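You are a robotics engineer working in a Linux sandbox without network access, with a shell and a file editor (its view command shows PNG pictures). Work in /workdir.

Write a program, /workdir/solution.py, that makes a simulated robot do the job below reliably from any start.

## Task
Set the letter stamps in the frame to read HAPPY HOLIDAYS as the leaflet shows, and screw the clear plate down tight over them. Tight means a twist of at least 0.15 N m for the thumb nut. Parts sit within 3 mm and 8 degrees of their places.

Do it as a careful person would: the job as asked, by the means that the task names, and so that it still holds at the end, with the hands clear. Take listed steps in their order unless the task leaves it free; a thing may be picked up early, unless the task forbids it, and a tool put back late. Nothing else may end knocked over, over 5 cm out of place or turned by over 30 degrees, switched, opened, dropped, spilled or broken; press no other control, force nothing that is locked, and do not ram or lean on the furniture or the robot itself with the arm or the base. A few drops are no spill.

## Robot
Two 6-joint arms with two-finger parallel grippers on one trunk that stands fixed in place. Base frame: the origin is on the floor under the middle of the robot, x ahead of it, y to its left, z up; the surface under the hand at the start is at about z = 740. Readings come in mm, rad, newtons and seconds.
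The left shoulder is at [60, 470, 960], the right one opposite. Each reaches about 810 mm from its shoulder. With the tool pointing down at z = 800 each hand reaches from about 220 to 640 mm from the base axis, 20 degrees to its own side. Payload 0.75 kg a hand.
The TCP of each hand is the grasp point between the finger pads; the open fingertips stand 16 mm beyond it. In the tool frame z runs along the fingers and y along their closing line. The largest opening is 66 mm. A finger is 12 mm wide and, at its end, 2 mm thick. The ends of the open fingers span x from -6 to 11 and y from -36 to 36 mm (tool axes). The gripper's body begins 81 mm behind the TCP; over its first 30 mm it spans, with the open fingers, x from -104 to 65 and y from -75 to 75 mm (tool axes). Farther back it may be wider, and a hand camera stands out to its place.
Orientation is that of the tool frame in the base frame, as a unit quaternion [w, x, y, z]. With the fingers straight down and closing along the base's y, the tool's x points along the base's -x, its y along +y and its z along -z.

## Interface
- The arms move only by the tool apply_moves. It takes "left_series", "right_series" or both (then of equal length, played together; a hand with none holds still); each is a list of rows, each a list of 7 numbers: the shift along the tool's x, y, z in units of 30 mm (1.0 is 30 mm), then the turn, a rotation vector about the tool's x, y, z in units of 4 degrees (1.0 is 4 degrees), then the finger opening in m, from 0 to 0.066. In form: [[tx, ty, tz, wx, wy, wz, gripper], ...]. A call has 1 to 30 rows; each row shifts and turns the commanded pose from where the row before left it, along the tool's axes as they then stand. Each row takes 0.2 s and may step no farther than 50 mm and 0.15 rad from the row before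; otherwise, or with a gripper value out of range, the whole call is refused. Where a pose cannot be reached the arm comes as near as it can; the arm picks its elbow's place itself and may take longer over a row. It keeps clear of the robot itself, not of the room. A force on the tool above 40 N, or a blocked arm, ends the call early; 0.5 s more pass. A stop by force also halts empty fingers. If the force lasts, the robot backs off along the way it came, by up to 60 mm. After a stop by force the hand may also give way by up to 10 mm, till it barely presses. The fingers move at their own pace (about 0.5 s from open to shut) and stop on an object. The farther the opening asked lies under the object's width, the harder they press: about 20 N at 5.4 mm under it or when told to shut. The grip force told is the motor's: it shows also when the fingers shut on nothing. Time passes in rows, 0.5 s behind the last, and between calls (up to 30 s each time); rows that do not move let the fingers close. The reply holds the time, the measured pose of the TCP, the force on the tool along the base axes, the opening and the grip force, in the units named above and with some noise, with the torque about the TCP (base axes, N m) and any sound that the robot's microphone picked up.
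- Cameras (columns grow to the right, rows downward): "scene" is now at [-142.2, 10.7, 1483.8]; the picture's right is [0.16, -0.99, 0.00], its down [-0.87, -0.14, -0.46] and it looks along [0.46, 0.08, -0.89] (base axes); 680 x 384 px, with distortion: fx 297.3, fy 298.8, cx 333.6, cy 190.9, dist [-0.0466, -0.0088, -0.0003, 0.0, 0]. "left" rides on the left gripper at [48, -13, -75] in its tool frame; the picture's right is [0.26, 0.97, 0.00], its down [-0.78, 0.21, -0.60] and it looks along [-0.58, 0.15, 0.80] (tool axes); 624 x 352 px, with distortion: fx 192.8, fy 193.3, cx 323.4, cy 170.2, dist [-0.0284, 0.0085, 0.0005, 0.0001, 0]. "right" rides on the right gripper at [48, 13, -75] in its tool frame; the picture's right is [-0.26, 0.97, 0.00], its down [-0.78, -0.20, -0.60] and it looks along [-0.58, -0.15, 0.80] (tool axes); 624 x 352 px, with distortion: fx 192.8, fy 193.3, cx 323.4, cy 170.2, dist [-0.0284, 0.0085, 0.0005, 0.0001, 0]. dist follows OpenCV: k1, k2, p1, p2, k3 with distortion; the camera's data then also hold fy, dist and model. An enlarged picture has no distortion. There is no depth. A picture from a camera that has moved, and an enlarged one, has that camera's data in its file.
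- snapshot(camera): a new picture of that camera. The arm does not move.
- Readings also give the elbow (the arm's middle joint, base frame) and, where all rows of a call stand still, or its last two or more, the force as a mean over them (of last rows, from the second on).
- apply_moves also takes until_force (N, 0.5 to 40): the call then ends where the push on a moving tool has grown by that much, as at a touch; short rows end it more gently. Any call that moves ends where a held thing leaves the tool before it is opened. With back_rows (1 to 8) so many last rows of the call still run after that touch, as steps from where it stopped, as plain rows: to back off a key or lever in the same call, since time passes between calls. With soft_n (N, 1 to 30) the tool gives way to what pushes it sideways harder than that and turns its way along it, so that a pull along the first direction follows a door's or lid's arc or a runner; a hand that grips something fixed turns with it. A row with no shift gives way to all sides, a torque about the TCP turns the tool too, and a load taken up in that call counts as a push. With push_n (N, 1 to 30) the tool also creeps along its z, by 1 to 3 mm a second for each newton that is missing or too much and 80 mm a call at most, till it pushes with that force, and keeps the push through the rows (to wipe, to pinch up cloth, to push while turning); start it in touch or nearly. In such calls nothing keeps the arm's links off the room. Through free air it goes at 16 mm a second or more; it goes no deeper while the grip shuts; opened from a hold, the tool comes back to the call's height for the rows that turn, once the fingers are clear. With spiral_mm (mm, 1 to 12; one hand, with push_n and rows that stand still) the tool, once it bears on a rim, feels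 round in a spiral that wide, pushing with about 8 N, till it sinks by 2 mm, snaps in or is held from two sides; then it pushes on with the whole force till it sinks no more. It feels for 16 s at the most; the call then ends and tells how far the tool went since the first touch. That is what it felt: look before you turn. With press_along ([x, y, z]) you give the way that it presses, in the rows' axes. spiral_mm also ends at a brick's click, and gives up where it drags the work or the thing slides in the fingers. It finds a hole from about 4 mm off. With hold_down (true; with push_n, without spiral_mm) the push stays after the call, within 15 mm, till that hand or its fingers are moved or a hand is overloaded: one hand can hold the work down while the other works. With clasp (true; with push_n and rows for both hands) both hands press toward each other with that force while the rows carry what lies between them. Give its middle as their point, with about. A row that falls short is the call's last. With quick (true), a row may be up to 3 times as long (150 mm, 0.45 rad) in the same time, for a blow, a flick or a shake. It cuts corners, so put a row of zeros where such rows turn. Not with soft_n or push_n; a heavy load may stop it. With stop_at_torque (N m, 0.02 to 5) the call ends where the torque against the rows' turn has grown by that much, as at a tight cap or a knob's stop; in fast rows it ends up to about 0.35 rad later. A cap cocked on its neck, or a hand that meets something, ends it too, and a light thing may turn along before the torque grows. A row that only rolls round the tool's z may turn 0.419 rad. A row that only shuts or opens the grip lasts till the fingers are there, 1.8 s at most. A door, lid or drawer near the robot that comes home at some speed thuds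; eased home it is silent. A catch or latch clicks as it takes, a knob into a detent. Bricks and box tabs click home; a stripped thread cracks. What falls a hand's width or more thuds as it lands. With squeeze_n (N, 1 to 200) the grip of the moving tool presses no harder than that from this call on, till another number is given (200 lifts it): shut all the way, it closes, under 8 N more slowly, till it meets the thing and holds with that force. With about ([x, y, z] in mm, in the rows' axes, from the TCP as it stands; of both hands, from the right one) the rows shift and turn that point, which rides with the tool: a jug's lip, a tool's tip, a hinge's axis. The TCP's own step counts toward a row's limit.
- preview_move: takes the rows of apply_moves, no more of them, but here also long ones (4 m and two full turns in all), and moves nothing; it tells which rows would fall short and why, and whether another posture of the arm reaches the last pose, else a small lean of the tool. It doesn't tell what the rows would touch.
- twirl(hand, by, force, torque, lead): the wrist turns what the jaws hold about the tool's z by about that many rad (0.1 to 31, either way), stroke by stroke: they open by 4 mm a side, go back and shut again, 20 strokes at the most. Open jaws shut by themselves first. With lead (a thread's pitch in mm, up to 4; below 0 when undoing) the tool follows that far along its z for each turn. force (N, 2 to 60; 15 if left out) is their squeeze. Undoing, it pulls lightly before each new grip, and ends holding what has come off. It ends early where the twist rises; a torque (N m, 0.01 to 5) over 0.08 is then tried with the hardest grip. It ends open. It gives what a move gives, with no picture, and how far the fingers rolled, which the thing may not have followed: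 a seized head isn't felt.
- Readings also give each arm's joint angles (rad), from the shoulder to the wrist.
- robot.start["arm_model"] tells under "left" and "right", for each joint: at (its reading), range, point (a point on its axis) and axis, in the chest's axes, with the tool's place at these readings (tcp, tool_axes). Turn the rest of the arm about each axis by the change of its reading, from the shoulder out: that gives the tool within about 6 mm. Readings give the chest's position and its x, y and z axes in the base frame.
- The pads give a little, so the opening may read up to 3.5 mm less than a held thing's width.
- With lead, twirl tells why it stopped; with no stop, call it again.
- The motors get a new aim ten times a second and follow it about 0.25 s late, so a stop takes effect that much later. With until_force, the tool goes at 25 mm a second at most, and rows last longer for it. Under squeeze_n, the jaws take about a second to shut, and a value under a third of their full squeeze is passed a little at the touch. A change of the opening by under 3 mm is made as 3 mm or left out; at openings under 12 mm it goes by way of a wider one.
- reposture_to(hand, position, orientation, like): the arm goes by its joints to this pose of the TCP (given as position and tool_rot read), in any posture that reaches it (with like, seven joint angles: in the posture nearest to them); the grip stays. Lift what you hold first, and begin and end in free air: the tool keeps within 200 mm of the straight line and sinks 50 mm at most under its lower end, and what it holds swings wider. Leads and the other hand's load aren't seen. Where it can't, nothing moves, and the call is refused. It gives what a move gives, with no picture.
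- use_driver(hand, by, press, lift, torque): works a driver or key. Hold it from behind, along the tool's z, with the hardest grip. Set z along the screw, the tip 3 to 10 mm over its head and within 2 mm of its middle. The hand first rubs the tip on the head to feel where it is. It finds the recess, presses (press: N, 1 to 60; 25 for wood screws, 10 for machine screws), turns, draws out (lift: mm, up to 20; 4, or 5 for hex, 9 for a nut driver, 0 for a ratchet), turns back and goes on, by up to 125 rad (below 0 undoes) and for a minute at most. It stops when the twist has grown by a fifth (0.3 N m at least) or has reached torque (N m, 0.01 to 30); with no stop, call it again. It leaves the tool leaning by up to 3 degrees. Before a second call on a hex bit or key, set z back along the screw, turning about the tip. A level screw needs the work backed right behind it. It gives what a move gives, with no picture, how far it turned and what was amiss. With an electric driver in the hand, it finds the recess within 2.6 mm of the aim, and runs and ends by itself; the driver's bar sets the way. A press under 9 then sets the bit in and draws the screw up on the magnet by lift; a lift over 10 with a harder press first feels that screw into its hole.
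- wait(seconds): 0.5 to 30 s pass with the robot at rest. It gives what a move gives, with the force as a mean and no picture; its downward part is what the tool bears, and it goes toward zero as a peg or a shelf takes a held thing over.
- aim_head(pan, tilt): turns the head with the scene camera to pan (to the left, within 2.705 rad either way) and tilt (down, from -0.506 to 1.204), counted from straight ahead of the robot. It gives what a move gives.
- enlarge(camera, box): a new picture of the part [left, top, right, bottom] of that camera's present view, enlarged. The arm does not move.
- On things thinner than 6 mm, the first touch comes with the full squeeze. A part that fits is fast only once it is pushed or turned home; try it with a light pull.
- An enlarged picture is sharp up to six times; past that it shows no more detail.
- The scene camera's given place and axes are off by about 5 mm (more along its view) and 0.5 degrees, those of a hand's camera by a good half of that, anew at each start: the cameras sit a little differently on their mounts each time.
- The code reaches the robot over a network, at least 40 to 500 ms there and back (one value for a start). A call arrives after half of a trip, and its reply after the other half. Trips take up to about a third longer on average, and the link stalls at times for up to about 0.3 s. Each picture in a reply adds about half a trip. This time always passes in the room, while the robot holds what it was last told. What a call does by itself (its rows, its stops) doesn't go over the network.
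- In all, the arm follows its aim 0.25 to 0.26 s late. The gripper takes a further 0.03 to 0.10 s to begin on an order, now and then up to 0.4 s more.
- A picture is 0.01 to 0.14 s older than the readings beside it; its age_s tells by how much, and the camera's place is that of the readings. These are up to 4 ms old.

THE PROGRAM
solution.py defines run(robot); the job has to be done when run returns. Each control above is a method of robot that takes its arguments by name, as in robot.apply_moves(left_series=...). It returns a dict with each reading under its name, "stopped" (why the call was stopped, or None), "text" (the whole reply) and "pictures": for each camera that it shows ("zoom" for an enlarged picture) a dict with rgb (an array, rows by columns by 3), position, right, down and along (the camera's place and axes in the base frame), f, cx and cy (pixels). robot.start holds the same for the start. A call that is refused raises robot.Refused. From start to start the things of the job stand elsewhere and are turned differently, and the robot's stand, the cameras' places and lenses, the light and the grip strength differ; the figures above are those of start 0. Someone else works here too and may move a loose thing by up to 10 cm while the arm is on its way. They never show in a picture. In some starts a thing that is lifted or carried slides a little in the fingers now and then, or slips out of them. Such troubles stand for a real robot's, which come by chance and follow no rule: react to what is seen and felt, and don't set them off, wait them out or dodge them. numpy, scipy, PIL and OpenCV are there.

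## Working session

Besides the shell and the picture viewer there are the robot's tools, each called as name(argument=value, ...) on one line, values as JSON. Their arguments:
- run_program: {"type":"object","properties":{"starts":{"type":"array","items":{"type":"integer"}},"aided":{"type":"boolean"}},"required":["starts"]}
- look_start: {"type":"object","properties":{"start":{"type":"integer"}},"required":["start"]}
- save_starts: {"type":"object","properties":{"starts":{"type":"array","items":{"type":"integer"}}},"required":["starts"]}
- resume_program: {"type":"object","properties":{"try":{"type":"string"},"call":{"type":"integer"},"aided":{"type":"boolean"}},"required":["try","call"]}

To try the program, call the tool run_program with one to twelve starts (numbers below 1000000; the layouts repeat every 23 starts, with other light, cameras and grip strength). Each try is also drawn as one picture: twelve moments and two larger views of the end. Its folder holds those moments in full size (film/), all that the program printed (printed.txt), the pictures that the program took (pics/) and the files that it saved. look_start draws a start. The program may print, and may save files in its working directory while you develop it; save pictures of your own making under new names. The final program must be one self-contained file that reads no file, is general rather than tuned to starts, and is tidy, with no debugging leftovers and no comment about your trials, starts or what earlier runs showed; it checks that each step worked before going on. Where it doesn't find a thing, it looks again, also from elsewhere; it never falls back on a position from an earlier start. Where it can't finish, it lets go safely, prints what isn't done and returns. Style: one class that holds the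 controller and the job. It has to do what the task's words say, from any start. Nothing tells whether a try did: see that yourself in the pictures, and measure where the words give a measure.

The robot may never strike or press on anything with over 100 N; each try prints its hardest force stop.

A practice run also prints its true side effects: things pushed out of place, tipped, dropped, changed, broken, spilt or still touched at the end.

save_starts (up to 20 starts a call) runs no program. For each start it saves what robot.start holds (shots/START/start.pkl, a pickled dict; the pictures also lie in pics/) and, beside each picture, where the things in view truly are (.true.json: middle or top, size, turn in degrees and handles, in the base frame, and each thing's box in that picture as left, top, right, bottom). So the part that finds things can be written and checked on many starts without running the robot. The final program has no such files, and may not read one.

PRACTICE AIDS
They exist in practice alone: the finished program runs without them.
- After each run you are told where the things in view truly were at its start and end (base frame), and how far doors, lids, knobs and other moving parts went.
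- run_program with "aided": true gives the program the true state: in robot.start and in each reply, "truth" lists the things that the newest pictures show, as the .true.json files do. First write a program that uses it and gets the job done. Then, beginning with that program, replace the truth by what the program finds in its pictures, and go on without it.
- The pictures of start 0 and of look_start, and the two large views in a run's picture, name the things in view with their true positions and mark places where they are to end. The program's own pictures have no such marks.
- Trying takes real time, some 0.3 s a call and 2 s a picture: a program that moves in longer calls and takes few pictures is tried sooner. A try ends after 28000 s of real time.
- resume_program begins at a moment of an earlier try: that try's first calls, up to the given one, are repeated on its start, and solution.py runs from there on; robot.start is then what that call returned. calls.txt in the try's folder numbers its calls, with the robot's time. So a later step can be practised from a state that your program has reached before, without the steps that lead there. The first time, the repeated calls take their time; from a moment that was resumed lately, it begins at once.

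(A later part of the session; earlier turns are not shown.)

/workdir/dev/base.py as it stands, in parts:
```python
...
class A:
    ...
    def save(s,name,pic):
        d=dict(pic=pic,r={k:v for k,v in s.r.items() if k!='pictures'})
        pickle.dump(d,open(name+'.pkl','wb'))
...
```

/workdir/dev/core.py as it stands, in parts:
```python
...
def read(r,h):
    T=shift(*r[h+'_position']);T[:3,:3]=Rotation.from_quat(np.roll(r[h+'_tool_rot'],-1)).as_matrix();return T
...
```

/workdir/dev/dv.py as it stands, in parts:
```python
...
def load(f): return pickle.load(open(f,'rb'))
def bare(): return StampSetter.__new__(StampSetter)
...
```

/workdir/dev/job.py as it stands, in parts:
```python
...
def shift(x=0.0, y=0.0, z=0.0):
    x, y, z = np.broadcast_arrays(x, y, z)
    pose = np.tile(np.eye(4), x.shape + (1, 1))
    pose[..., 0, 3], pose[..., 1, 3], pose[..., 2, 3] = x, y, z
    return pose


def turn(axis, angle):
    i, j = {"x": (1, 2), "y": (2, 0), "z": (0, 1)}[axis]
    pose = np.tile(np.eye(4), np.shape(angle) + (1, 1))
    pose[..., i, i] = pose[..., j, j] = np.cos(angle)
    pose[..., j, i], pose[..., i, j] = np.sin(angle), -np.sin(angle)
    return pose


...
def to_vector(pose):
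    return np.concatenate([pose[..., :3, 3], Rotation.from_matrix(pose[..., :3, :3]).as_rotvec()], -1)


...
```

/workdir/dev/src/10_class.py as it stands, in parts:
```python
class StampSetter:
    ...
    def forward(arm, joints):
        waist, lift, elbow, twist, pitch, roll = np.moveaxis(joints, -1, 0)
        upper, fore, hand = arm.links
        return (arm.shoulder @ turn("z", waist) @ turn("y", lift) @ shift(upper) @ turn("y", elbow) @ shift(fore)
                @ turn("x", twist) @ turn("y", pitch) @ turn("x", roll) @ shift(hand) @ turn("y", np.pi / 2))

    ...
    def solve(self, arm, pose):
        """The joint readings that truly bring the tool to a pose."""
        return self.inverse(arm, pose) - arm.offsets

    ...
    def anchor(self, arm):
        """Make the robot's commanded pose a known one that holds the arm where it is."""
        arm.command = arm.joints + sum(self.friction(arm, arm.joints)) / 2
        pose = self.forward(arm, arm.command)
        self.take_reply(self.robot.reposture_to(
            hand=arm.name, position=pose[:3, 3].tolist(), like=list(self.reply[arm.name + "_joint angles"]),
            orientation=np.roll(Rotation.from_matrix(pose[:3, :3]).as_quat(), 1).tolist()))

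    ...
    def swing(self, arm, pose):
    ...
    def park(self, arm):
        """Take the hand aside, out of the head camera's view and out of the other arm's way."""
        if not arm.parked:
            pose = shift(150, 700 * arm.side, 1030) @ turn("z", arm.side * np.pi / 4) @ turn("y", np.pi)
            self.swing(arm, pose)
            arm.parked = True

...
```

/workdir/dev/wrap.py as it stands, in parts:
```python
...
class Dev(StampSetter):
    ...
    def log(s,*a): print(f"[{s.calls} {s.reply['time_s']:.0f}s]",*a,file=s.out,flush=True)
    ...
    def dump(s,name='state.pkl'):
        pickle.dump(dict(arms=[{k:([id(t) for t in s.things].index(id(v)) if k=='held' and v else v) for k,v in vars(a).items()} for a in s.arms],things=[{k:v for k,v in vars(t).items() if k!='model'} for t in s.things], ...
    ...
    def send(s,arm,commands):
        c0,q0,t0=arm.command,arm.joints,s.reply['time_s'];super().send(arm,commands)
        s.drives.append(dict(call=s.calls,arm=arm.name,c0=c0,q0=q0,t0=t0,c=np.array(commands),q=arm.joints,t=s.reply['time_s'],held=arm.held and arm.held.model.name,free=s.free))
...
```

View /workdir/runs/016_start2/film.png

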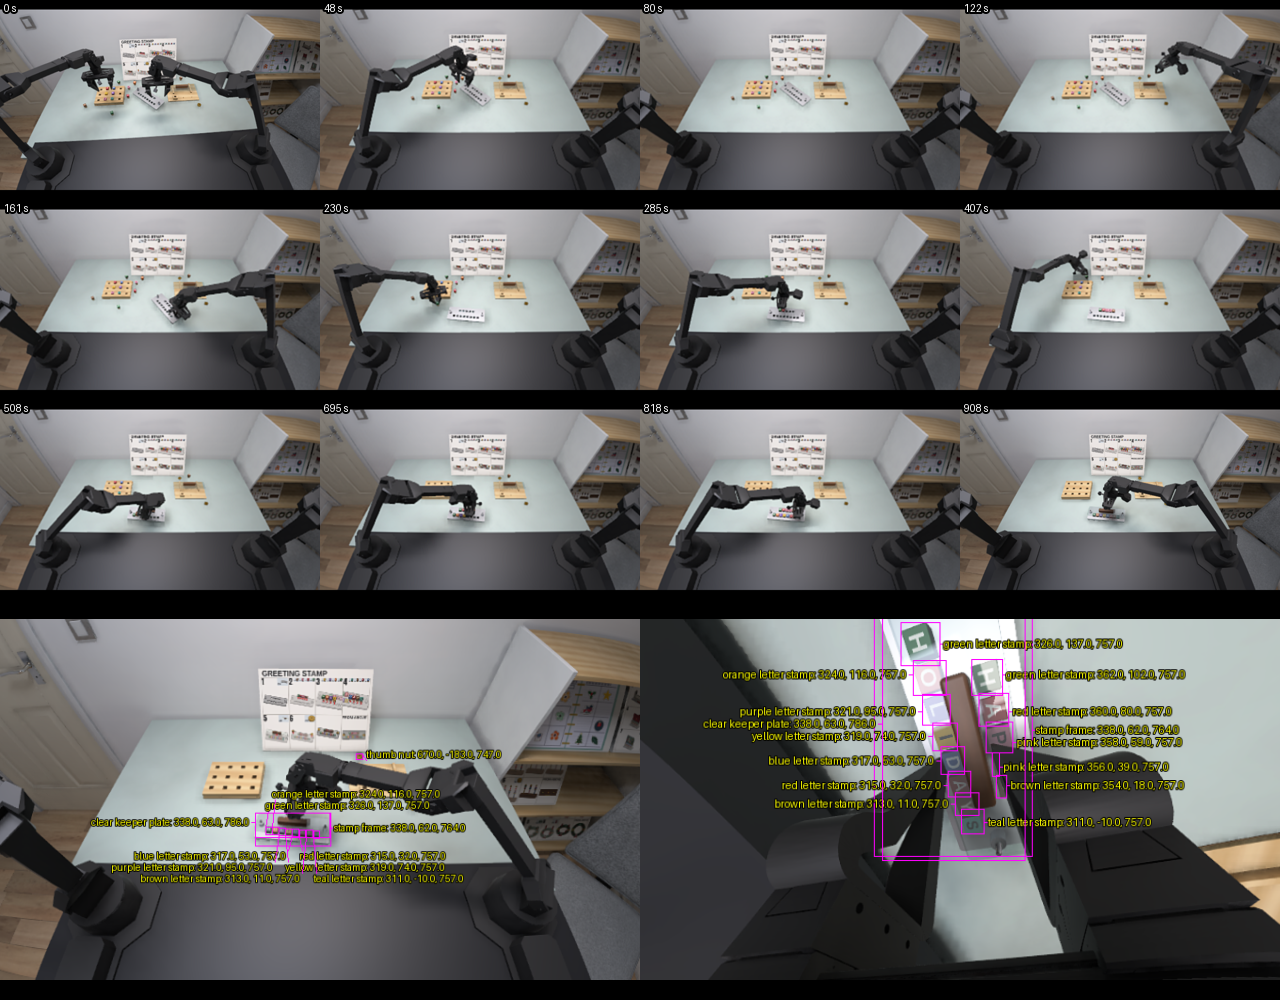

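```bash
cd /workdir && grep -B7 -A1 "TROUBLE" runs/016_start2/log.txt | cut -c1-150 | sed 's/v \[.*\] TRUE/TRUE/' ; tail -22 runs/016_start2/log.txt | cut -c1-150
```

```text
[275 494s]   grip True [3.1, -0.3, 16.3] moved [-0.0, -0.1, -0.2] [0.6, 2.2, 0.1]
[275 494s]   m78 frame 0.90 [342.9, 56.7, 757.2] y-96.7 t0.1 d [-0.1, 0.2, -0.3] 0.2 TRUE [338.0, 62.0, 764.0] -96.0
[278 499s]   settle 2 [0.0, 3.8, -0.7] -> [0.1, 0.6, 1.0] 0.60
[279 499s]   m79 stamp O 0.71 [328.8, 111.0, 782.0] y-99.6 t1.1 d [0.2, 0.4, -0.1] 3.7 TRUE [322.0, 115.0, 775.0] 82.0
[279 499s]   grip True [2.9, -0.4, 16.8] moved [-0.3, -0.1, 0.4] [2.9, -0.6, 2.2]
[279 499s]   m80 frame 0.96 [343.4, 57.0, 757.2] y-96.6 t0.1 d [1.8, 0.1, -0.3] 1.6 TRUE [338.0, 62.0, 764.0] -96.0
[285 508s]   settle 6 [1.4, 0.5, 1.4] -> [0.7, -0.8, -1.0] 0.23
[286 510s] !!! TROUBLE it does not go down
[286 510s]   sink miss [1.4, -0.8, 5.4] F [1.0, -1.5, 1.0]
--
[289 513s]   grip True [2.9, -0.4, 16.7] moved [-0.0, -0.0, -0.1] [-0.1, -0.1, -0.2]
[289 513s]   m82 frame 0.89 [343.0, 56.8, 757.3] y-96.7 t0.1 d [-0.3, -0.1, -0.2] 0.1 TRUE [338.0, 62.0, 764.0] -96.0
[291 516s]   settle 1 [-0.8, 2.0, -2.7] -> [-0.3, -0.3, 1.4] 0.29
[292 516s]   m83 stamp O 0.73 [328.7, 111.6, 781.9] y-97.0 t0.3 d [-0.0, 0.1, -0.1] 0.6 TRUE [322.0, 116.0, 775.0] 85.0
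[292 516s]   grip True [2.8, -0.4, 16.8] moved [-0.0, 0.0, 0.1] [0.4, 0.1, 0.3]
[292 516s]   m84 frame 0.95 [343.3, 56.9, 757.4] y-96.6 t0.0 d [1.6, -0.2, -0.1] 1.5 TRUE [338.0, 62.0, 764.0] -96.0
[297 523s]   settle 5 [0.8, -0.3, 1.5] -> [0.3, 0.2, -0.3] 0.20
[298 525s] !!! TROUBLE it does not go down
[298 525s]   sink miss [0.8, -1.3, 7.1] F [-4.8, 9.1, 2.6]
--
[319 559s]  plan stamp L left lean -2 depth 3.5 w18  [-0.44, -0.48, 0.89, 0.09, 1.21, 1.15] 0.0s
[321 562s]   settle 1 [0.7, -1.5, -0.2] -> [0.7, -0.8, -0.6] 0.43
[324 568s]   settle 2 [0.7, -2.5, 1.8] -> [0.0, -0.4, 0.8] 0.37
[325 569s]   gap 0.0 17.0 28.6
[327 571s]   m92 stamp L 0.31 [558.4, 248.3, 806.8] y-91.2 t1.2 d [-0.6, 0.7, -0.5] 1.1 TRUE [550.0, 258.0, 799.0] -90.0
[327 571s]   m93 stamp L 0.32 [558.4, 248.4, 806.8] y-91.2 t1.1 d [-0.6, 0.7, -0.4] 1.2 TRUE [550.0, 258.0, 799.0] -90.0
[327 571s]   grip False [2.4, 0.2, 12.3] moved [0.0, 0.0, 0.0] [0.0, -0.0, -0.0]
[327 571s] !!! TROUBLE it is not to be seen in the fingers
[328 573s]  plan stamp L left lean -0 True [326.9, 90.2, 764.4] y-96.7 t0.1 [-0.97, -0.72, 1.39, 0.07, 0.95, 0.73] 0.0s
--
[462 797s]   grip True [4.0, -0.7, 14.8] moved [-0.2, -0.0, 0.4] [0.2, 0.3, 0.1]
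[462 797s]   m136 frame 0.92 [344.2, 57.7, 757.2] y-96.7 t0.0 d [0.7, 1.0, -0.3] 0.0 TRUE [338.0, 62.0, 764.0] -96.0
[465 802s]   settle 2 [1.0, -0.3, 1.2] -> [0.6, 0.2, -0.9] 0.24
[466 802s]   m137 stamp S 0.86 [316.0, -13.7, 784.0] y-96.7 t0.2 d [-0.0, 0.0, 0.1] 0.2 TRUE [311.0, -8.0, 777.0] -95.0
[466 802s]   grip True [4.1, -0.7, 14.7] moved [0.0, -0.0, -0.1] [0.1, 0.1, 0.0]
[466 802s]   m138 frame 0.90 [343.9, 55.6, 757.2] y-96.6 t0.1 d [-2.2, -1.8, -0.3] 1.5 TRUE [338.0, 62.0, 764.0] -96.0
[472 810s]   settle 6 [-0.5, -1.3, -0.9] -> [-0.3, 0.8, 0.2] 0.65
[473 812s] !!! TROUBLE it does not go down
[473 812s]   sink miss [1.5, -2.8, 7.6] F [5.7, -10.7, 6.4]
--
[506 870s]   grip True [3.8, -0.1, 9.6] moved [-0.1, 0.2, -0.9] [-0.4, 0.4, 0.2]
[506 870s]   m148 frame 0.84 [343.5, 57.6, 758.2] y-96.6 t0.0 d [-0.9, 1.8, 0.7] 0.0 TRUE [338.0, 62.0, 764.0] -96.0
[509 874s]   settle 2 [1.0, 1.1, 0.6] -> [-0.1, 0.2, 0.1] 0.07
[510 874s]   m149 clear plate 0.65 [343.9, 57.8, 808.9] y83.4 t0.3 d [-0.2, 0.2, -0.8] 0.5 TRUE [339.0, 63.0, 805.0] -96.0
[510 874s]   grip True [3.8, -0.3, 10.4] moved [0.0, -0.2, 0.8] [0.4, -0.3, -0.1]
[510 874s]   m150 frame 0.86 [343.4, 57.3, 757.8] y-96.7 t0.0 d [-0.0, -0.3, 0.3] 1.5 TRUE [338.0, 62.0, 764.0] -96.0
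[516 882s]   settle 6 [-0.6, -0.5, 0.9] -> [-0.5, 2.2, 2.1] 0.48
[517 884s] !!! TROUBLE it does not go down
[517 884s]   sink miss [1.1, -0.2, 6.0] F [-1.3, -3.3, 3.7]
[506 870s]   m148 frame 0.84 [343.5, 57.6, 758.2] y-96.6 t0.0 d [-0.9, 1.8, 0.7] 0.0 TRUE [338.0, 62.0, 764.0] -96.0
[509 874s]   settle 2 [1.0, 1.1, 0.6] -> [-0.1, 0.2, 0.1] 0.07
[510 874s]   m149 clear plate 0.65 [343.9, 57.8, 808.9] y83.4 t0.3 d [-0.2, 0.2, -0.8] 0.5 TRUE [339.0, 63.0, 805.0] -96.0
[510 874s]   grip True [3.8, -0.3, 10.4] moved [0.0, -0.2, 0.8] [0.4, -0.3, -0.1]
[510 874s]   m150 frame 0.86 [343.4, 57.3, 757.8] y-96.7 t0.0 d [-0.0, -0.3, 0.3] 1.5 TRUE [338.0, 62.0, 764.0] -96.0
[516 882s]   settle 6 [-0.6, -0.5, 0.9] -> [-0.5, 2.2, 2.1] 0.48
[517 884s] !!! TROUBLE it does not go down
[517 884s]   sink miss [1.1, -0.2, 6.0] F [-1.3, -3.3, 3.7]
[518 886s]  plan clear plate right lean -10 True [343.4, 57.3, 789.8] y83.3 t0.0 [1.07, -0.44, 0.76, 0.08, 1.07, 2.71] 0.0s
[520 888s]   m151 clear plate 0.66 [343.4, 56.4, 820.0] y83.3 t0.2 d [-0.0, 0.0, -0.0] 0.1 TRUE [338.0, 62.0, 816.0] -96.0
[520 888s]   grip True [3.8, -0.3, 10.5] moved [0.0, -0.0, 0.0] [-0.1, 0.0, 0.0]
[520 888s]   m152 frame 0.86 [343.8, 57.2, 757.8] y-96.6 t0.0 d [0.4, -0.1, 0.3] 0.1 TRUE [338.0, 62.0, 764.0] -96.0
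[523 892s]   settle 2 [-1.2, 1.5, 1.2] -> [-0.0, -0.3, 0.6] 0.12
[524 892s]   m153 clear plate 0.57 [344.2, 58.0, 807.4] y83.0 t2.8 d [-0.4, 0.3, -1.7] 2.7 TRUE [339.0, 63.0, 805.0] -96.0
[524 892s]   grip True [3.8, -0.7, 12.2] moved [-0.0, -0.5, 1.7] [-2.4, -1.3, -0.2]
[524 892s]   m154 frame 0.84 [343.6, 57.4, 757.9] y-96.6 t0.0 d [-0.2, 0.1, 0.4] 1.5 TRUE [338.0, 62.0, 764.0] -96.0
[530 901s]   settle 6 [-0.1, -1.0, 2.3] -> [0.2, -0.2, 0.6] 0.30
[531 903s]   sink miss [-1.2, -1.1, -0.7] F [-2.4, -4.7, -1.2]
[532 904s]   sink miss [-0.1, -0.2, 1.6] F [3.1, 5.7, 0.5]
[533 906s]   gap 27 27.2 0.0
[535 908s]   m155 frame 0.88 [343.6, 57.1, 757.8] y-96.6 t0.1 d [0.0, -0.3, 0.3] 1.5 TRUE [338.0, 62.0, 764.0] -96.0
[535 908s]   m156 clear plate 0.76 [343.8, 57.4, 790.3] y83.2 t0.5 d [0.3, 0.2, 0.3] 0.5 TRUE [338.0, 63.0, 786.0] -96.0
```

```bash
cd /workdir && grep "sink miss\|settle" runs/016_start2/log.txt | awk '/settle/{s=$0} /sink/{if(s){print s; s=""; print}}' | sed 's/\[[0-9]* [0-9]*s\]//; s/settle//' | paste - - | cut -c1-150; grep "=====" runs/016_start2/log.txt | tr '\n' ' '
```

```text
    3 [0.2, -0.5, 0.8] -> [0.2, 0.1, -0.4] 0.29	   sink miss [-0.1, -0.4, 0.2] F [-0.7, -0.6, -0.4]
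    4 [-0.1, 1.1, 0.8] -> [0.1, 0.3, 0.2] 0.21	   sink miss [-0.7, -0.1, -0.6] F [-3.2, 4.2, -1.0]
    2 [-1.1, 0.3, 1.0] -> [0.3, -0.3, 0.4] 0.23	   sink miss [-0.6, 0.0, 4.1] F [-3.0, 4.7, 4.0]
    1 [-0.2, 0.7, 0.2] -> [0.4, -0.0, 0.4] 0.14	   sink miss [-1.1, 0.6, -1.7] F [-2.6, 2.7, -1.4]
    3 [-0.8, 0.7, 0.8] -> [-0.1, 0.3, -0.3] 0.10	   sink miss [-0.0, -0.7, 4.4] F [-7.2, 12.1, 0.7]
    2 [-0.8, 1.2, -0.1] -> [0.0, -0.4, 0.1] 0.13	   sink miss [-0.5, 0.5, 0.5] F [1.8, -3.1, -0.9]
    6 [1.4, 0.5, 1.4] -> [0.7, -0.8, -1.0] 0.23	   sink miss [1.4, -0.8, 5.4] F [1.0, -1.5, 1.0]
    5 [0.8, -0.3, 1.5] -> [0.3, 0.2, -0.3] 0.20	   sink miss [0.8, -1.3, 7.1] F [-4.8, 9.1, 2.6]
    6 [1.0, -0.5, 0.5] -> [0.4, -0.6, 0.8] 0.06	   sink miss [0.6, 0.4, -0.2] F [0.3, -0.2, -0.9]
    4 [-0.6, 0.1, -1.0] -> [-0.3, -0.1, 0.8] 0.44	   sink miss [-0.2, -0.1, 3.5] F [-2.3, 1.8, 5.0]
    4 [0.8, 1.4, 0.4] -> [-0.5, 0.2, -0.1] 0.16	   sink miss [0.4, 0.3, -1.7] F [-2.1, 0.7, -2.3]
    2 [1.6, 0.6, 1.1] -> [-0.2, -0.2, -0.5] 0.19	   sink miss [0.2, 0.0, -1.4] F [1.9, -1.8, -1.9]
    1 [0.3, 1.0, -0.4] -> [-0.2, 0.1, -0.8] 0.24	   sink miss [0.6, 0.6, -1.0] F [-3.0, 5.8, -1.1]
    2 [-0.1, 0.6, -0.1] -> [0.0, 0.0, -0.4] 0.74	   sink miss [-0.1, 0.3, -0.4] F [0.9, 1.7, -0.8]
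    6 [-0.5, -1.3, -0.9] -> [-0.3, 0.8, 0.2] 0.65	   sink miss [1.5, -2.8, 7.6] F [5.7, -10.7, 6.4]
    2 [-0.6, 0.6, -0.7] -> [-0.4, -0.1, -0.0] 0.09	   sink miss [-0.4, -0.2, 4.2] F [-4.0, 7.6, 2.4]
    6 [-0.6, -0.5, 0.9] -> [-0.5, 2.2, 2.1] 0.48	   sink miss [1.1, -0.2, 6.0] F [-1.3, -3.3, 3.7]
    6 [-0.1, -1.0, 2.3] -> [0.2, -0.2, 0.6] 0.30	   sink miss [-1.2, -1.1, -0.7] F [-2.4, -4.7, -1.2]
[0 0s] ===== prepare [61 132s] ===== haul [99 220s] ===== H [119 248s] ===== A [143 285s] ===== P [166 319s] ===== P [195 361s] ===== Y [222 402s] ===== H [261 469s] ===== O [316 549s] ===== L [343 594s] ===== I [365 631s] ===== D [391 670s] ===== A [415 706s] ===== Y [444 759s] ===== S [488 832s] ===== plate 
```

```bash
cd /workdir/dev && cat > f3.py <<'E'
from dv import *
np.set_printoptions(precision=1,suppress=True,linewidth=220,formatter={'float':lambda x:'%5.1f'%x})
tr,dr=load('/workdir/runs/016_start2/trace.pkl')
for d in dr:
    if 278<d['call']<299 or 465<d['call']<474:
        c=d['c'];
        if len(c)>2: print(d['call'],len(c),'moved',(d['q']-d['q0'])[:6]*1e3,'c0-q0',(d['c0']-d['q0'])*1e3,'lead-q0',(c[-2]-d['q0'])[:6]*1e3,'rest-q',(c[-1]-d['q'])[:6]*1e3)
D=[d for d in dr if d['arm']=='left' and len(d['c'])==3 and d['free'] and abs(d['q']-d['q0']).max()<.03]
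Y=np.array([d['q']-d['q0'] for d in D])*1e3;X=np.array([np.r_[d['c0']-d['q0'],d['c'][-2]-d['q0'],d['c'][-1]-d['q0'],1e-3] for d in D])*1e3
np.set_printoptions(formatter={'float':lambda x:'%5.2f'%x})
print(len(D))
for j in range(6):
    w=np.linalg.solve(X.T@X+np.diag([20]*18+[0]),X.T@Y[:,j]);print(j,'%.1f %.1f'%(Y[:,j].std(),(Y[:,j]-X@w).std()),w[:6],w[6:12],w[12:18])
E
python3 f3.py
```

```text
280 3 moved [ 14.7  -0.5 -13.1 -28.4   3.8 -15.2] c0-q0 [  1.3 -26.1  -9.7   6.9   0.1   4.3] lead-q0 [ 17.6 -46.4 -39.1 -25.0   8.1 -19.0] rest-q [ -0.5 -24.4 -10.0   6.6   5.5   0.4]
281 3 moved [  0.2   2.2  -3.6  -4.9   2.4  -9.1] c0-q0 [ -0.5 -24.4 -10.0   6.6   5.5   0.4] lead-q0 [  5.8  -1.1 -30.3  -2.5   9.7  -5.9] rest-q [  2.4 -24.9 -11.1   5.2   7.7   7.2]
282 3 moved [ -0.2   0.5  -1.1   0.7   0.7   1.7] c0-q0 [  2.4 -24.9 -11.1   5.2   7.7   7.2] lead-q0 [  6.6  -9.9 -28.5   3.4  11.3   8.9] rest-q [  3.2 -24.3 -11.9   4.0   9.8   4.5]
283 3 moved [  2.1  -2.4  -3.2  -2.2   6.0   0.4] c0-q0 [  3.2 -24.3 -11.9   4.0   9.8   4.5] lead-q0 [  7.6 -10.4 -28.3   1.3  13.8   8.9] rest-q [  1.5 -21.5  -9.5   6.3   5.8   5.2]
284 3 moved [  0.7   2.4  -3.3   0.7   2.4   3.0] c0-q0 [  1.5 -21.5  -9.5   6.3   5.8   5.2] lead-q0 [  5.9   1.2 -26.4   8.2  10.9  10.4] rest-q [  1.2 -22.6  -8.3   5.1   6.0   3.5]
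285 3 moved [ -0.3   2.0   1.5  -0.2   9.5   7.3] c0-q0 [  1.2 -22.6  -8.3   5.1   6.0   3.5] lead-q0 [  2.2   0.8   4.5   4.5  11.5   9.0] rest-q [  1.6 -22.8 -12.3   5.2  -0.8  -2.4]
286 7 moved [  1.5  16.4 -14.7   2.1  -6.7  -9.8] c0-q0 [  1.6 -22.8 -12.3   5.2  -0.8  -2.4] lead-q0 [  3.2  23.0 -37.5   2.7 -11.9 -10.2] rest-q [  0.4 -15.3  -7.7   1.9  -3.4   2.9]
287 5 moved [  0.6 -31.8   1.2   2.3  36.5  11.5] c0-q0 [  0.4 -15.3  -7.7   1.9  -3.4   2.9] lead-q0 [  1.2 -82.2 -12.6  10.2  37.7  18.1] rest-q [  0.6 -28.6 -10.8   5.5  -0.6   3.3]
288 3 moved [ -2.8 -15.7  13.4  -5.1   5.1  10.1] c0-q0 [  0.6 -28.6 -10.8   5.5  -0.6   3.3] lead-q0 [ -4.2 -64.0   8.9   1.5  14.0  15.5] rest-q [  2.6 -26.5 -19.6   9.0   7.1   2.2]
290 6 moved [  0.9  34.9 -18.2   2.3 -28.7  -8.5] c0-q0 [  3.2 -25.4 -22.0  10.7   8.3   6.3] lead-q0 [  4.7  33.4 -33.2  10.5 -33.3  -9.0] rest-q [  1.5 -23.9  -1.3   6.5  -2.2   2.9]
291 3 moved [  1.5   6.2   5.9  -0.6  -3.1   4.3] c0-q0 [  1.5 -23.9  -1.3   6.5  -2.2   2.9] lead-q0 [  6.0   2.0   6.0   3.5  -1.0   5.3] rest-q [  0.7 -26.6 -12.2   6.1   5.7  -2.0]
293 3 moved [  1.7  -3.9  -4.8   2.1   1.7  -8.5] c0-q0 [  0.9 -25.5 -13.6   9.2   6.0  -0.4] lead-q0 [  6.2 -48.5 -26.2   6.9   8.7  -5.5] rest-q [  0.8 -22.7  -9.2   4.0   3.9   6.1]
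294 3 moved [ -0.4   1.7   3.8  -4.0   4.5   1.5] c0-q0 [  0.8 -22.7  -9.2   4.0   3.9   6.1] lead-q0 [ -3.1  -0.1   2.0   2.6   8.0   6.7] rest-q [  0.9 -23.4 -13.5   8.5   0.4   2.8]
295 3 moved [  0.7  -1.9  -1.4   4.2  -4.7  -0.1] c0-q0 [  0.9 -23.4 -13.5   8.5   0.4   2.8] lead-q0 [  0.8  -1.3 -25.8   9.7  -2.3   6.0] rest-q [  0.4 -21.2 -13.1   4.1   5.0   3.6]
296 3 moved [ -1.6   1.2  -0.4  -3.4   1.1  -1.2] c0-q0 [  0.4 -21.2 -13.1   4.1   5.0   3.6] lead-q0 [ -3.5   0.9 -15.3   3.3   6.4   6.0] rest-q [  1.7 -22.6 -11.5   7.8   3.0   4.6]
297 3 moved [  0.5  -0.2   0.7   0.2  -0.7   0.2] c0-q0 [  1.7 -22.6 -11.5   7.8   3.0   4.6] lead-q0 [  5.5   0.4 -23.1   8.4   4.8   7.7] rest-q [  1.5 -21.9 -12.9   7.4   4.2   4.6]
298 7 moved [  0.5   4.9  -1.4   0.3 -11.7  -9.3] c0-q0 [  1.5 -21.9 -12.9   7.4   4.2   4.6] lead-q0 [  2.0  21.6 -29.3   6.7 -11.3  -3.3] rest-q [  1.1  -6.0 -16.3   6.3   2.6   9.1]
467 3 moved [ -2.2   5.7  -7.7  -0.3  -5.0  -1.4] c0-q0 [ -0.7 -27.6  -3.1  -0.8  -6.1  -2.2] lead-q0 [ -6.3  -0.1 -20.3  -1.7  -8.9  -3.2] rest-q [ -0.8 -28.9  -3.1   0.4  -1.0  -2.0]
468 3 moved [  0.4  -1.4  10.8   0.1  -1.2   0.0] c0-q0 [ -0.8 -28.9  -3.1   0.4  -1.0  -2.0] lead-q0 [  1.4 -51.0   4.6   3.6   3.8  -2.6] rest-q [ -1.3 -27.0 -14.8   0.7   2.2  -2.7]
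469 3 moved [ -0.1  -1.7   1.4   0.2  -7.9  -0.4] c0-q0 [ -1.3 -27.0 -14.8   0.7   2.2  -2.7] lead-q0 [ -2.3 -51.9 -19.1   3.3  -1.2  -3.1] rest-q [ -1.2 -27.5 -13.2   0.6   6.5  -2.5]
470 3 moved [  0.3  -2.8   4.0  -0.9  -5.6   0.4] c0-q0 [ -1.2 -27.5 -13.2   0.6   6.5  -2.5] lead-q0 [ -1.9 -52.2 -18.6   3.0   6.2  -3.2] rest-q [ -1.5 -26.5 -14.5   1.6   8.3  -3.3]
471 3 moved [ -0.7  -0.3   3.9   1.6  -1.1  -1.4] c0-q0 [ -1.5 -26.5 -14.5   1.6   8.3  -3.3] lead-q0 [ -3.1 -51.1 -20.6   4.1  10.6  -3.8] rest-q [ -0.7 -28.0 -15.6  -0.4   6.8  -1.8]
472 3 moved [  0.4  -0.5  -5.9  -1.1   2.2  -4.5] c0-q0 [ -0.7 -28.0 -15.6  -0.4   6.8  -1.8] lead-q0 [  0.4 -52.1 -24.6   0.9  12.3  -3.1] rest-q [ -1.4 -28.5  -8.9   1.5   4.1   1.9]
473 6 moved [  0.3   7.3  -6.4  -0.3  -7.4   5.8] c0-q0 [ -1.4 -28.5  -8.9   1.5   4.1   1.9] lead-q0 [ -2.3  16.2 -24.9   4.5 -10.3   1.8] rest-q [ -1.9 -14.4  -9.0   2.2   3.8  -3.8]
136
0 1.9 1.0 [-0.30  0.06  0.07  0.06  0.01  0.03] [ 0.26 -0.01  0.02  0.02  0.01  0.11] [ 0.26 -0.01 -0.16 -0.15 -0.02 -0.19]
1 3.5 2.2 [-0.10 -0.11  0.38 -0.10  0.29 -0.00] [ 0.10  0.07  0.01  0.08  0.00 -0.09] [-0.20  0.23 -0.36  0.02 -0.21 -0.10]
2 5.6 3.7 [ 0.16 -0.58 -0.54  0.12 -0.08 -0.28] [-0.32  0.04  0.22 -0.02  0.06  0.06] [ 0.36  0.21  0.70 -0.30  0.14  0.35]
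3 3.9 2.2 [-0.02 -0.04 -0.03 -0.45 -0.06 -0.23] [ 0.05 -0.01 -0.02  0.48 -0.04 -0.05] [-0.20  0.11  0.07  0.30 -0.02  0.15]
4 5.4 3.3 [ 0.18  0.41  0.12 -0.33 -0.19  0.14] [ 0.22  0.03  0.07  0.16  0.17 -0.10] [-0.36 -0.24 -0.18  0.04  0.64 -0.19]
5 4.3 2.5 [-0.07 -0.27 -0.26 -0.07 -0.23 -0.21] [-0.07 -0.02  0.05 -0.01  0.08  0.47] [ 0.06  0.31  0.14 -0.21 -0.08  0.44]
```

```bash
cd /workdir && cp solution.py dev/sol_job1.py && cat > solution.py <<'E'
import sys; sys.path.insert(0,'/workdir/dev')
from wrap import *
def run(robot):
    S=Dev(robot,900)
    for a in S.arms: S.anchor(a)
    a=S.arms[0];S.park(S.arms[1])
    S.swing(a,shift(320,-10,850)@turn('y',np.pi))
    S.send(a,[a.command]*10);c0=a.command.copy();q0=a.joints.copy()
    f=lambda x:' '.join('%6.1f'%v for v in x*1e3)
    def go(*ds):
        S.send(a,[c0+np.array(d)*1e-3 for d in ds]);S.log(len(ds),'c',f(a.command-c0),'| q',f(a.joints-q0))
    S.log(q0,c0-q0)
    E=np.eye(6)
    for j,seq in((1,[0,-10,-20,-25,-30,-35,-40,-40,-20,0,10,15,20,25,30,35,35,10,0]),(2,[4,8,12,16,20,24,24,12,0,-4,-8,-12,-16,-20,-24,-24,-12,0]),(4,[3,6,9,12,15,15,9,3,0,-3,-6,-9,-12,-15,-15,-6,0]),(0,[1,2,3,4,5,6,7,8,8,5,3,1,0,-1,-2,-3,-4,-5,-6,-3,0])):
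        for v in seq: go(E[j]*v)
    for v in(-20,-20,-20,20,20,20,-25,25): go(E[1]*v,E[1]*v,E[1]*0)
    for _ in range(4): go(*[E[0]*0]*3)
E
```

```text
(no output)
```

run_program(starts=[2])

```text
start 2: the program ran to its end; ended at 100 s after 93 calls; force stops 0; side effects: none; picture: runs/017_start2/film.png
truly, at the start (base frame, mm): stamp frame middle [511.0, 9.0, 764.0], turned -135.0 degrees; red letter stamp middle [527.0, 151.0, 755.0], turned 10.0 degrees; red letter stamp middle [600.0, 304.0, 764.0], turned -90.0 degrees; blue letter stamp middle [600.0, 256.0, 764.0], turned -90.0 degrees; green letter stamp middle [676.0, 232.0, 755.0], turned -46.0 degrees; green letter stamp middle [391.0, 246.0, 755.0], turned -71.0 degrees; yellow letter stamp middle [550.0, 304.0, 764.0], turned -90.0 degrees; purple letter stamp middle [550.0, 256.0, 764.0], turned -90.0 degrees; orange letter stamp middle [658.0, 108.0, 755.0], turned -20.0 degrees; pink letter stamp middle [611.0, 150.0, 755.0], turned -73.0 degrees; pink letter stamp middle [500.0, 304.0, 764.0], turned -90.0 degrees; teal letter stamp middle [500.0, 256.0, 764.0], turned -90.0 degrees; brown letter stamp middle [462.0, 437.0, 755.0], turned -149.0 degrees; brown letter stamp middle [686.0, -255.0, 755.0], turned -153.0 degrees; clear keeper plate middle [580.0, -240.0, 774.0], turned -90.0 degrees; thumb nut middle [424.0, -336.0, 747.0], turned 172.0 degrees
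truly, at the end (base frame, mm): stamp frame middle [511.0, 9.0, 764.0], turned -135.0 degrees; red letter stamp middle [527.0, 151.0, 755.0], turned 10.0 degrees; red letter stamp middle [600.0, 304.0, 764.0], turned -90.0 degrees; blue letter stamp middle [600.0, 256.0, 764.0], turned -90.0 degrees; green letter stamp middle [676.0, 232.0, 755.0], turned -46.0 degrees; green letter stamp middle [391.0, 246.0, 755.0], turned -71.0 degrees; yellow letter stamp middle [550.0, 304.0, 764.0], turned -90.0 degrees; purple letter stamp middle [550.0, 256.0, 764.0], turned -90.0 degrees; orange letter stamp middle [658.0, 108.0, 755.0], turned -20.0 degrees; pink letter stamp middle [611.0, 150.0, 755.0], turned -73.0 degrees; pink letter stamp middle [500.0, 304.0, 764.0], turned -90.0 degrees; teal letter stamp middle [500.0, 256.0, 764.0], turned -90.0 degrees; brown letter stamp middle [462.0, 437.0, 755.0], turned -149.0 degrees; brown letter stamp middle [686.0, -255.0, 755.0], turned -153.0 degrees; clear keeper plate middle [580.0, -240.0, 774.0], turned -90.0 degrees; thumb nut middle [424.0, -336.0, 747.0], turned 172.0 degrees
```

```bash
cd /workdir && sed 's/^\[[0-9]* [0-9]*s\]//; s/   0\.0/ 0/g' runs/017_start2/log.txt
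```

```text
 [-1.07 -0.57  0.83  0.    1.31 -1.08] [-0.   -0.03  0.01 -0.   -0.01  0.  ]
 1 c  0  0  0  0  0  0 | q    0.1   -0.3    0.8  0   -0.6    0.1
 1 c  0  -10.0  0  0  0  0 | q   -0.3   -0.2    1.0   -0.8    1.8   -0.1
 1 c  0  -20.0  0  0  0  0 | q    0.4    0.1    5.7   -2.7   -2.2    1.1
 1 c  0  -25.0  0  0  0  0 | q   -0.1   -3.3   11.2   -1.7   -2.4    0.3
 1 c  0  -30.0  0  0  0  0 | q   -0.6   -6.4    6.6   -0.8    2.5   -0.4
 1 c  0  -35.0  0  0  0  0 | q   -0.4  -10.7    6.7   -2.0    0.5    0.1
 1 c  0  -40.0  0  0  0  0 | q   -0.2  -14.8    6.9   -2.1   -0.1    0.3
 1 c  0  -40.0  0  0  0  0 | q   -0.3  -14.9    5.7   -2.1    1.3    0.2
 1 c  0  -20.0  0  0  0  0 | q   -0.8  -14.7    4.9    0.6   -1.9   -2.9
 1 c  0  0  0  0  0  0 | q   -1.0  -17.4    9.8    1.4   -6.7    2.6
 1 c  0   10.0  0  0  0  0 | q   -1.4  -18.3   14.7   -0.4   -9.9    0.7
 1 c  0   15.0  0  0  0  0 | q   -1.1   -5.3    9.7   -0.8   -1.7    1.1
 1 c  0   20.0  0  0  0  0 | q   -1.0   -2.9    7.9   -0.8   -2.3    1.2
 1 c  0   25.0  0  0  0  0 | q   -0.6    3.0   14.1   -0.5   -5.5    1.5
 1 c  0   30.0  0  0  0  0 | q   -1.5    8.7   11.7    0.6   -2.6    0.4
 1 c  0   35.0  0  0  0  0 | q   -0.7   14.1   13.0    0.7   -4.7    1.1
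 1 c  0   35.0  0  0  0  0 | q   -0.7   14.7   11.9    0.7   -4.2    1.1
 1 c  0   10.0  0  0  0  0 | q   -1.3   15.1   11.8    0.7   -4.6    0.5
 1 c  0  0  0  0  0  0 | q   -0.6   13.1   15.6   -1.2   -9.9    1.7
 1 c  0  0    4.0  0  0  0 | q   -0.7   13.8   15.3    0.7   -6.8    1.1
 1 c  0  0    8.0  0  0  0 | q   -0.8   13.0   16.1    0.7   -6.8    1.0
 1 c  0  0   12.0  0  0  0 | q   -0.7   12.8   22.2   -1.9   -9.0    1.8
 1 c  0  0   16.0  0  0  0 | q   -1.0   12.6   28.2   -0.8   -8.6   -0.7
 1 c  0  0   20.0  0  0  0 | q   -0.9   11.5   29.7    1.0   -9.9   -1.2
 1 c  0  0   24.0  0  0  0 | q   -0.5   11.4   32.1   -1.6   -8.5   -0.1
 1 c  0  0   24.0  0  0  0 | q   -0.6   10.8   33.2   -1.6   -9.0   -0.1
 1 c  0  0   12.0  0  0  0 | q   -0.6   10.5   33.0   -1.6   -8.6   -0.1
 1 c  0  0  0  0  0  0 | q   -1.0   11.4   22.1   -1.0   -5.7   -0.7
 1 c  0  0   -4.0  0  0  0 | q   -0.9    9.8   21.6   -1.1   -8.1   -0.6
 1 c  0  0   -8.0  0  0  0 | q   -0.5   10.6   12.8   -2.4  -10.9    0.2
 1 c  0  0  -12.0  0  0  0 | q   -1.4    9.4   15.1    0.3  -15.6   -1.5
 1 c  0  0  -16.0  0  0  0 | q   -1.2    8.8    4.1   -0.7   -5.8   -1.1
 1 c  0  0  -20.0  0  0  0 | q   -1.6   11.2  -10.8    0.1    4.1   -1.6
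 1 c  0  0  -24.0  0  0  0 | q   -0.9    8.8   -7.3   -1.8   -0.6   -0.4
 1 c  0  0  -24.0  0  0  0 | q   -1.0    9.8  -10.2   -1.8    1.4   -0.5
 1 c  0  0  -12.0  0  0  0 | q   -0.9    7.8    1.9   -0.0   -9.7   -0.9
 1 c  0  0  0  0  0  0 | q   -1.4    6.6   13.4    1.1  -13.8    2.3
 1 c  0  0  0  0    3.0  0 | q   -1.1    7.8   10.8    0.3   -9.7    2.9
 1 c  0  0  0  0    6.0  0 | q   -1.9    7.7   10.9    2.4   -1.6    1.5
 1 c  0  0  0  0    9.0  0 | q   -1.9    7.6   10.7    2.4   -1.4    1.5
 1 c  0  0  0  0   12.0  0 | q   -1.3    6.5   11.8    1.7    5.8    2.3
 1 c  0  0  0  0   15.0  0 | q   -1.4    6.1   11.9    1.7    6.1    2.1
 1 c  0  0  0  0   15.0  0 | q   -1.4    6.0   11.8    1.7    6.3    2.1
 1 c  0  0  0  0    9.0  0 | q   -1.7    5.9   11.3    1.7    7.0    1.9
 1 c  0  0  0  0    3.0  0 | q   -2.2    5.4   12.4    1.4   -2.6    1.4
 1 c  0  0  0  0  0  0 | q   -2.9    4.8   13.1    3.2   -3.7    0.2
 1 c  0  0  0  0   -3.0  0 | q   -3.0    5.0   12.2    3.2   -2.9    0.1
 1 c  0  0  0  0   -6.0  0 | q   -1.9    5.4    8.5    0.1   -9.4    2.1
 1 c  0  0  0  0   -9.0  0 | q   -2.0    5.6    7.7    0.1   -8.8    2.0
 1 c  0  0  0  0  -12.0  0 | q   -2.5    5.2    7.9    2.0   -9.5    0.9
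 1 c  0  0  0  0  -15.0  0 | q   -2.6    5.7   -0.0    0.8   -8.4    1.2
 1 c  0  0  0  0  -15.0  0 | q   -2.4    4.8    1.3   -0.1  -10.6   -0.4
 1 c  0  0  0  0   -6.0  0 | q   -2.3    4.4    2.0   -0.1  -10.9   -0.3
 1 c  0  0  0  0  0  0 | q   -2.4    4.9    8.7    0.1   -9.1   -0.5
 1 c    1.0  0  0  0  0  0 | q   -2.4    4.4    9.3    0.1   -9.2   -0.4
 1 c    2.0  0  0  0  0  0 | q   -2.3    3.9    9.9    0.1   -9.3   -0.3
 1 c    3.0  0  0  0  0  0 | q   -0.9    3.0   10.8    0.2   -9.4    3.1
 1 c    4.0  0  0  0  0  0 | q   -0.5    3.0   10.7    0.2   -9.2    1.5
 1 c    5.0  0  0  0  0  0 | q   -0.2    2.7   10.9    0.2   -9.1    1.8
 1 c    6.0  0  0  0  0  0 | q    2.2    3.4    9.9    0.2   -8.8    6.1
 1 c    7.0  0  0  0  0  0 | q    2.5    2.6   10.7    0.3   -4.4    0.4
 1 c    8.0  0  0  0  0  0 | q    2.8    2.3   10.9    0.3   -4.3    0.7
 1 c    8.0  0  0  0  0  0 | q    2.8    1.9   11.6    0.3   -4.6    0.8
 1 c    5.0  0  0  0  0  0 | q    3.6    2.4   10.8   -1.5   -3.3    2.0
 1 c    3.0  0  0  0  0  0 | q    2.9    1.6   12.3    0.3   -4.9   -1.1
 1 c    1.0  0  0  0  0  0 | q    3.1   -0.2   15.3   -1.6   -9.7    3.6
 1 c  0  0  0  0  0  0 | q    3.0    0.3   14.8   -1.6   -9.6    3.5
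 1 c   -1.0  0  0  0  0  0 | q    2.8   -0.5   16.2   -1.6  -10.3    3.2
 1 c   -2.0  0  0  0  0  0 | q    1.3    0.5   14.3   -3.5   -8.4    6.2
 1 c   -3.0  0  0  0  0  0 | q    1.3    0.5   14.3   -3.5   -8.4    6.2
 1 c   -4.0  0  0  0  0  0 | q    0.5    0.4   14.4   -3.5   -8.5    5.4
 1 c   -5.0  0  0  0  0  0 | q   -3.6    0.6   13.8   -1.5   -4.5    4.8
 1 c   -6.0  0  0  0  0  0 | q   -4.0    0.1   13.4   -1.5   -3.6    4.4
 1 c   -3.0  0  0  0  0  0 | q   -4.3   -0.9   13.5   -1.5   -2.7    8.1
 1 c  0  0  0  0  0  0 | q   -2.6   -0.6   11.9   -2.5   -3.1    6.1
 3 c  0  0  0  0  0  0 | q   -2.9   -1.5   14.9    0.1   -8.9    3.1
 3 c  0  0  0  0  0  0 | q   -1.9   -2.4   15.9   -1.7   -8.1    6.5
 3 c  0  0  0  0  0  0 | q   -0.9   -2.3   17.9   -0.8  -12.9    7.3
 3 c  0  0  0  0  0  0 | q   -1.7   -1.2   13.8   -0.5   -0.9    6.4
 3 c  0  0  0  0  0  0 | q   -1.8   -3.0   16.4   -0.7   -6.2    6.4
 3 c  0  0  0  0  0  0 | q   -1.4   -3.1   16.2   -0.7   -5.9    6.8
 3 c  0  0  0  0  0  0 | q   -1.5   -2.6   10.0   -0.8   -4.8    6.7
 3 c  0  0  0  0  0  0 | q   -1.4   -4.0   18.0    0.2   -9.5    8.6
 3 c  0  0  0  0  0  0 | q   -1.4   -3.8   18.2    0.2  -10.0    8.6
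 3 c  0  0  0  0  0  0 | q   -1.5   -4.2   19.4    0.2  -10.7    8.5
 3 c  0  0  0  0  0  0 | q   -1.4   -4.6   20.1    0.2  -11.0    8.6
 3 c  0  0  0  0  0  0 | q   -1.4   -5.0   21.3    0.2  -11.8    8.5
```

```bash
cd /workdir && head -c 1500 runs/017_start2/calls.txt; echo; cd dev; python3 - <<'E'
from dv import *
import re
L=open('/workdir/runs/017_start2/log.txt').read().split('\n')[1:-1]
C=np.array([[float(x) for x in l.split(' c ')[1].replace('| q','').split()] for l in L])
np.save('e17.npy',C)
st=load('/workdir/runs/016_start2/state.pkl');a=Bag(**st['arms'][0]);S=bare()
q0=np.array([-1.07,-0.57,0.83,0,1.31,-1.08])
T0=S.forward(a,q0)
np.set_printoptions(precision=1,suppress=True,linewidth=220,formatter={'float':lambda x:'%5.1f'%x})
def cart(d):
    T=S.forward(a,q0+d*1e-3);return np.r_[T[:3,3]-T0[:3,3],to_vector(T@inv(T0))[3:]*1e3]
for r in C[37:76]: print(cart(r[:6]),cart(r[6:]))
E
```

```text
1 1.0 s reposture_to
2 1.9 s reposture_to
3 8.7 s apply_moves
4 11.1 s apply_moves
5 14.3 s apply_moves
6 16.9 s apply_moves
7 17.8 s apply_moves
8 18.7 s apply_moves
9 19.6 s apply_moves
10 20.5 s apply_moves
11 21.4 s apply_moves
12 22.3 s apply_moves
13 23.3 s apply_moves
14 24.1 s apply_moves
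15 25.0 s apply_moves
16 25.9 s apply_moves
17 26.8 s apply_moves
18 27.7 s apply_moves
19 28.6 s apply_moves
20 29.5 s apply_moves
21 30.4 s apply_moves
22 31.2 s apply_moves
23 32.1 s apply_moves
24 33.0 s apply_moves
25 33.9 s apply_moves
26 34.8 s apply_moves
27 35.7 s apply_moves
28 36.5 s apply_moves
29 37.4 s apply_moves
30 38.3 s apply_moves
31 39.2 s apply_moves
32 40.2 s apply_moves
33 41.2 s apply_moves
34 42.1 s apply_moves
35 43.0 s apply_moves
36 43.9 s apply_moves
37 44.7 s apply_moves
38 45.6 s apply_moves
39 46.5 s apply_moves
40 47.4 s apply_moves
41 48.3 s apply_moves
42 49.2 s apply_moves
43 50.1 s apply_moves
44 51.0 s apply_moves
45 51.9 s apply_moves
46 52.9 s apply_moves
47 53.8 s apply_moves
48 54.7 s apply_moves
49 55.6 s apply_moves
50 56.5 s apply_moves
51 57.4 s apply_moves
52 58.3 s apply_moves
53 59.2 s apply_moves
54 60.1 s apply_moves
55 61.0 s apply_moves
56 61.9 s apply_moves
57 62.9 s apply_moves
58 63.8 s apply_moves
59 64.6 s apply_moves
60 65.5 s apply_moves
61 66.4 s apply_moves
62 67.3 s apply_moves
63 68.2 s apply_moves
64 69.0 s apply_moves
65 69.9 s apply_moves
66 70.8 s apply_moves
67 71.7 s apply_moves
68 72.6 s apply_moves
69 73.4 s appl
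[ -0.3   0.5   0.0   2.6   1.4  -0.0] [ -1.4   1.5  -7.4   7.9   4.0  -4.1]
[ -0.6   1.1   0.0   5.3   2.9   0.0] [ -2.2   2.9  -7.3  16.0   6.1  -4.0]
[ -0.9   1.6   0.0   7.9   4.3  -0.0] [ -2.2   2.9  -7.2  15.9   6.1  -4.0]
[ -1.2   2.1   0.0  10.5   5.8  -0.0] [ -2.8   4.4  -6.9  21.9  10.1  -4.0]
[ -1.4   2.6   0.0  13.2   7.2  -0.0] [ -2.9   4.4  -6.7  21.9  10.1  -3.9]
[ -1.4   2.6   0.0  13.2   7.2  -0.0] [ -2.9   4.4  -6.6  21.9  10.1  -3.9]
[ -0.9   1.6   0.0   7.9   4.3  -0.0] [ -3.0   4.3  -6.4  22.0  10.2  -4.0]
[ -0.3   0.5   0.0   2.6   1.4  -0.0] [ -2.5   2.7  -6.5  14.0   6.1  -4.0]
[  0.0   0.0   0.0   0.0   0.0   0.0] [ -2.5   2.6  -6.4  13.9   4.1  -4.0]
[  0.3  -0.5   0.0  -2.6  -1.4  -0.0] [ -2.5   2.5  -6.2  14.0   4.1  -4.0]
[  0.6  -1.1   0.0  -5.3  -2.9  -0.0] [ -1.4   0.5  -5.4   4.0   2.1  -4.0]
[  0.9  -1.6   0.0  -7.9  -4.3   0.0] [ -1.4   0.4  -5.3   4.0   2.1  -4.0]
[  1.2  -2.1   0.0 -10.5  -5.8  -0.0] [ -1.3   0.3  -5.1   4.1   0.0  -3.9]
[  1.4  -2.6   0.0 -13.2  -7.2  -0.0] [ -0.6  -1.5  -3.1  -2.0  -2.0  -4.0]
[  1.4  -2.6   0.0 -13.2  -7.2  -0.0] [ -0.6  -1.7  -3.0  -4.0  -2.1  -2.0]
[  0.6  -1.1   0.0  -5.3  -2.9  -0.0] [ -0.6  -1.6  -3.0  -4.0  -2.1  -2.0]
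[  0.0   0.0   0.0   0.0   0.0   0.0] [ -1.7   0.4  -5.2   4.0   2.1  -1.9]
[  0.5   0.3   0.0  -0.0  -0.0   1.0] [ -1.7   0.5  -5.1   4.0   2.1  -2.0]
[  1.0   0.5   0.0   0.0  -0.0   2.0] [ -1.7   0.6  -5.0   4.0   2.1  -2.0]
[  1.4   0.8   0.0   0.0   0.0   3.0] [ -1.1   1.1  -4.8   4.0   1.9  -4.1]
[  1.9   1.1   0.0  -0.0  -0.0   4.0] [ -0.9   1.2  -4.7   4.0   2.0  -2.1]
[  2.4   1.3   0.0   0.0  -0.0   5.0] [ -0.8   1.3  -4.6   4.0   2.0  -2.1]
[  2.9   1.6   0.0  -0.0   0.0   6.0] [  0.4   1.8  -4.7   4.0   2.0  -4.0]
[  3.4   1.9   0.0   0.0   0.0   7.0] [  0.1   2.8  -4.5   7.9   4.0   2.0]
[  3.8   2.1   0.0   0.0  -0.0   8.0] [  0.2   2.9  -4.4   7.9   4.0   2.0]
[  3.8   2.1   0.0   0.0  -0.0   8.0] [  0.2   3.0  -4.4   7.9   4.0   1.9]
[  2.4   1.3   0.0   0.0  -0.0   5.0] [  0.2   3.1  -4.4   8.0   6.0   2.0]
[  1.4   0.8   0.0   0.0   0.0   3.0] [  0.2   3.1  -4.4   8.0   4.1   3.9]
[  0.5   0.3   0.0  -0.0  -0.0   1.0] [  0.1   2.7  -4.3   4.0   4.0  -0.1]
[  0.0   0.0   0.0   0.0   0.0   0.0] [  0.1   2.6  -4.4   4.1   4.0  -0.1]
[ -0.5  -0.3   0.0  -0.0  -0.0  -1.0] [ -0.1   2.7  -4.4   4.0   4.0   0.0]
[ -1.0  -0.5   0.0  -0.0  -0.0  -2.0] [ -1.1   2.1  -4.4   4.0   6.0  -4.0]
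[ -1.4  -0.8   0.0   0.0  -0.0  -3.0] [ -1.1   2.1  -4.4   4.0   6.0  -4.0]
[ -1.9  -1.0   0.0  -0.0  -0.0  -4.0] [ -1.5   1.9  -4.4   3.9   6.0  -4.0]
[ -2.4  -1.3   0.0  -0.0  -0.0  -5.0] [ -3.4   1.6  -4.3   8.0   6.0  -8.0]
[ -2.9  -1.6   0.0  -0.0  -0.0  -6.0] [ -3.6   1.5  -3.9   8.0   6.0  -8.0]
[ -1.4  -0.8   0.0   0.0  -0.0  -3.0] [ -3.8   1.5  -3.4   8.0   6.0 -12.0]
[  0.0   0.0   0.0   0.0   0.0   0.0] [ -2.9   1.4  -3.1   6.0   6.1  -8.0]
[  0.0   0.0   0.0   0.0   0.0   0.0] [ -2.4   1.2  -3.5   4.0   2.1  -6.0]
```

```bash
cd /workdir && cat > solution.py <<'E'
import sys; sys.path.insert(0,'/workdir/dev')
from wrap import *
def run(robot):
    S=Dev(robot,900)
    for a in S.arms: S.anchor(a)
    a=S.arms[0];S.park(S.arms[1])
    S.swing(a,shift(330,150,900)@turn('z',.3)@turn('y',np.pi))
    S.send(a,[a.command]*10)
    S.log(S.reply['text'])
    E=np.eye(6)
    for j,pre,st in((5,20,1.5),(0,8,.5),(3,20,1.5),(4,20,1.5)):
        S.send(a,[a.command+E[j]*pre*1e-3]*3);q0=a.joints.copy();J0=np.array(S.reply['left_joint angles']);out=[]
        for k in range(26):
            S.send(a,[a.command+E[j]*st*1e-3]);out.append(np.delete(np.array(S.reply['left_joint angles'])-J0,2)*[-1,1,1,-1,1,-1]*1e3)
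        S.log('joint',j,'step',st)
        for r in np.array(out).T: S.log(' '.join('%3.0f'%v for v in r))
    pickle.dump((S.trace,S.drives),open('trace.pkl','wb'));S.dump()
E
```

```text
(no output)
```

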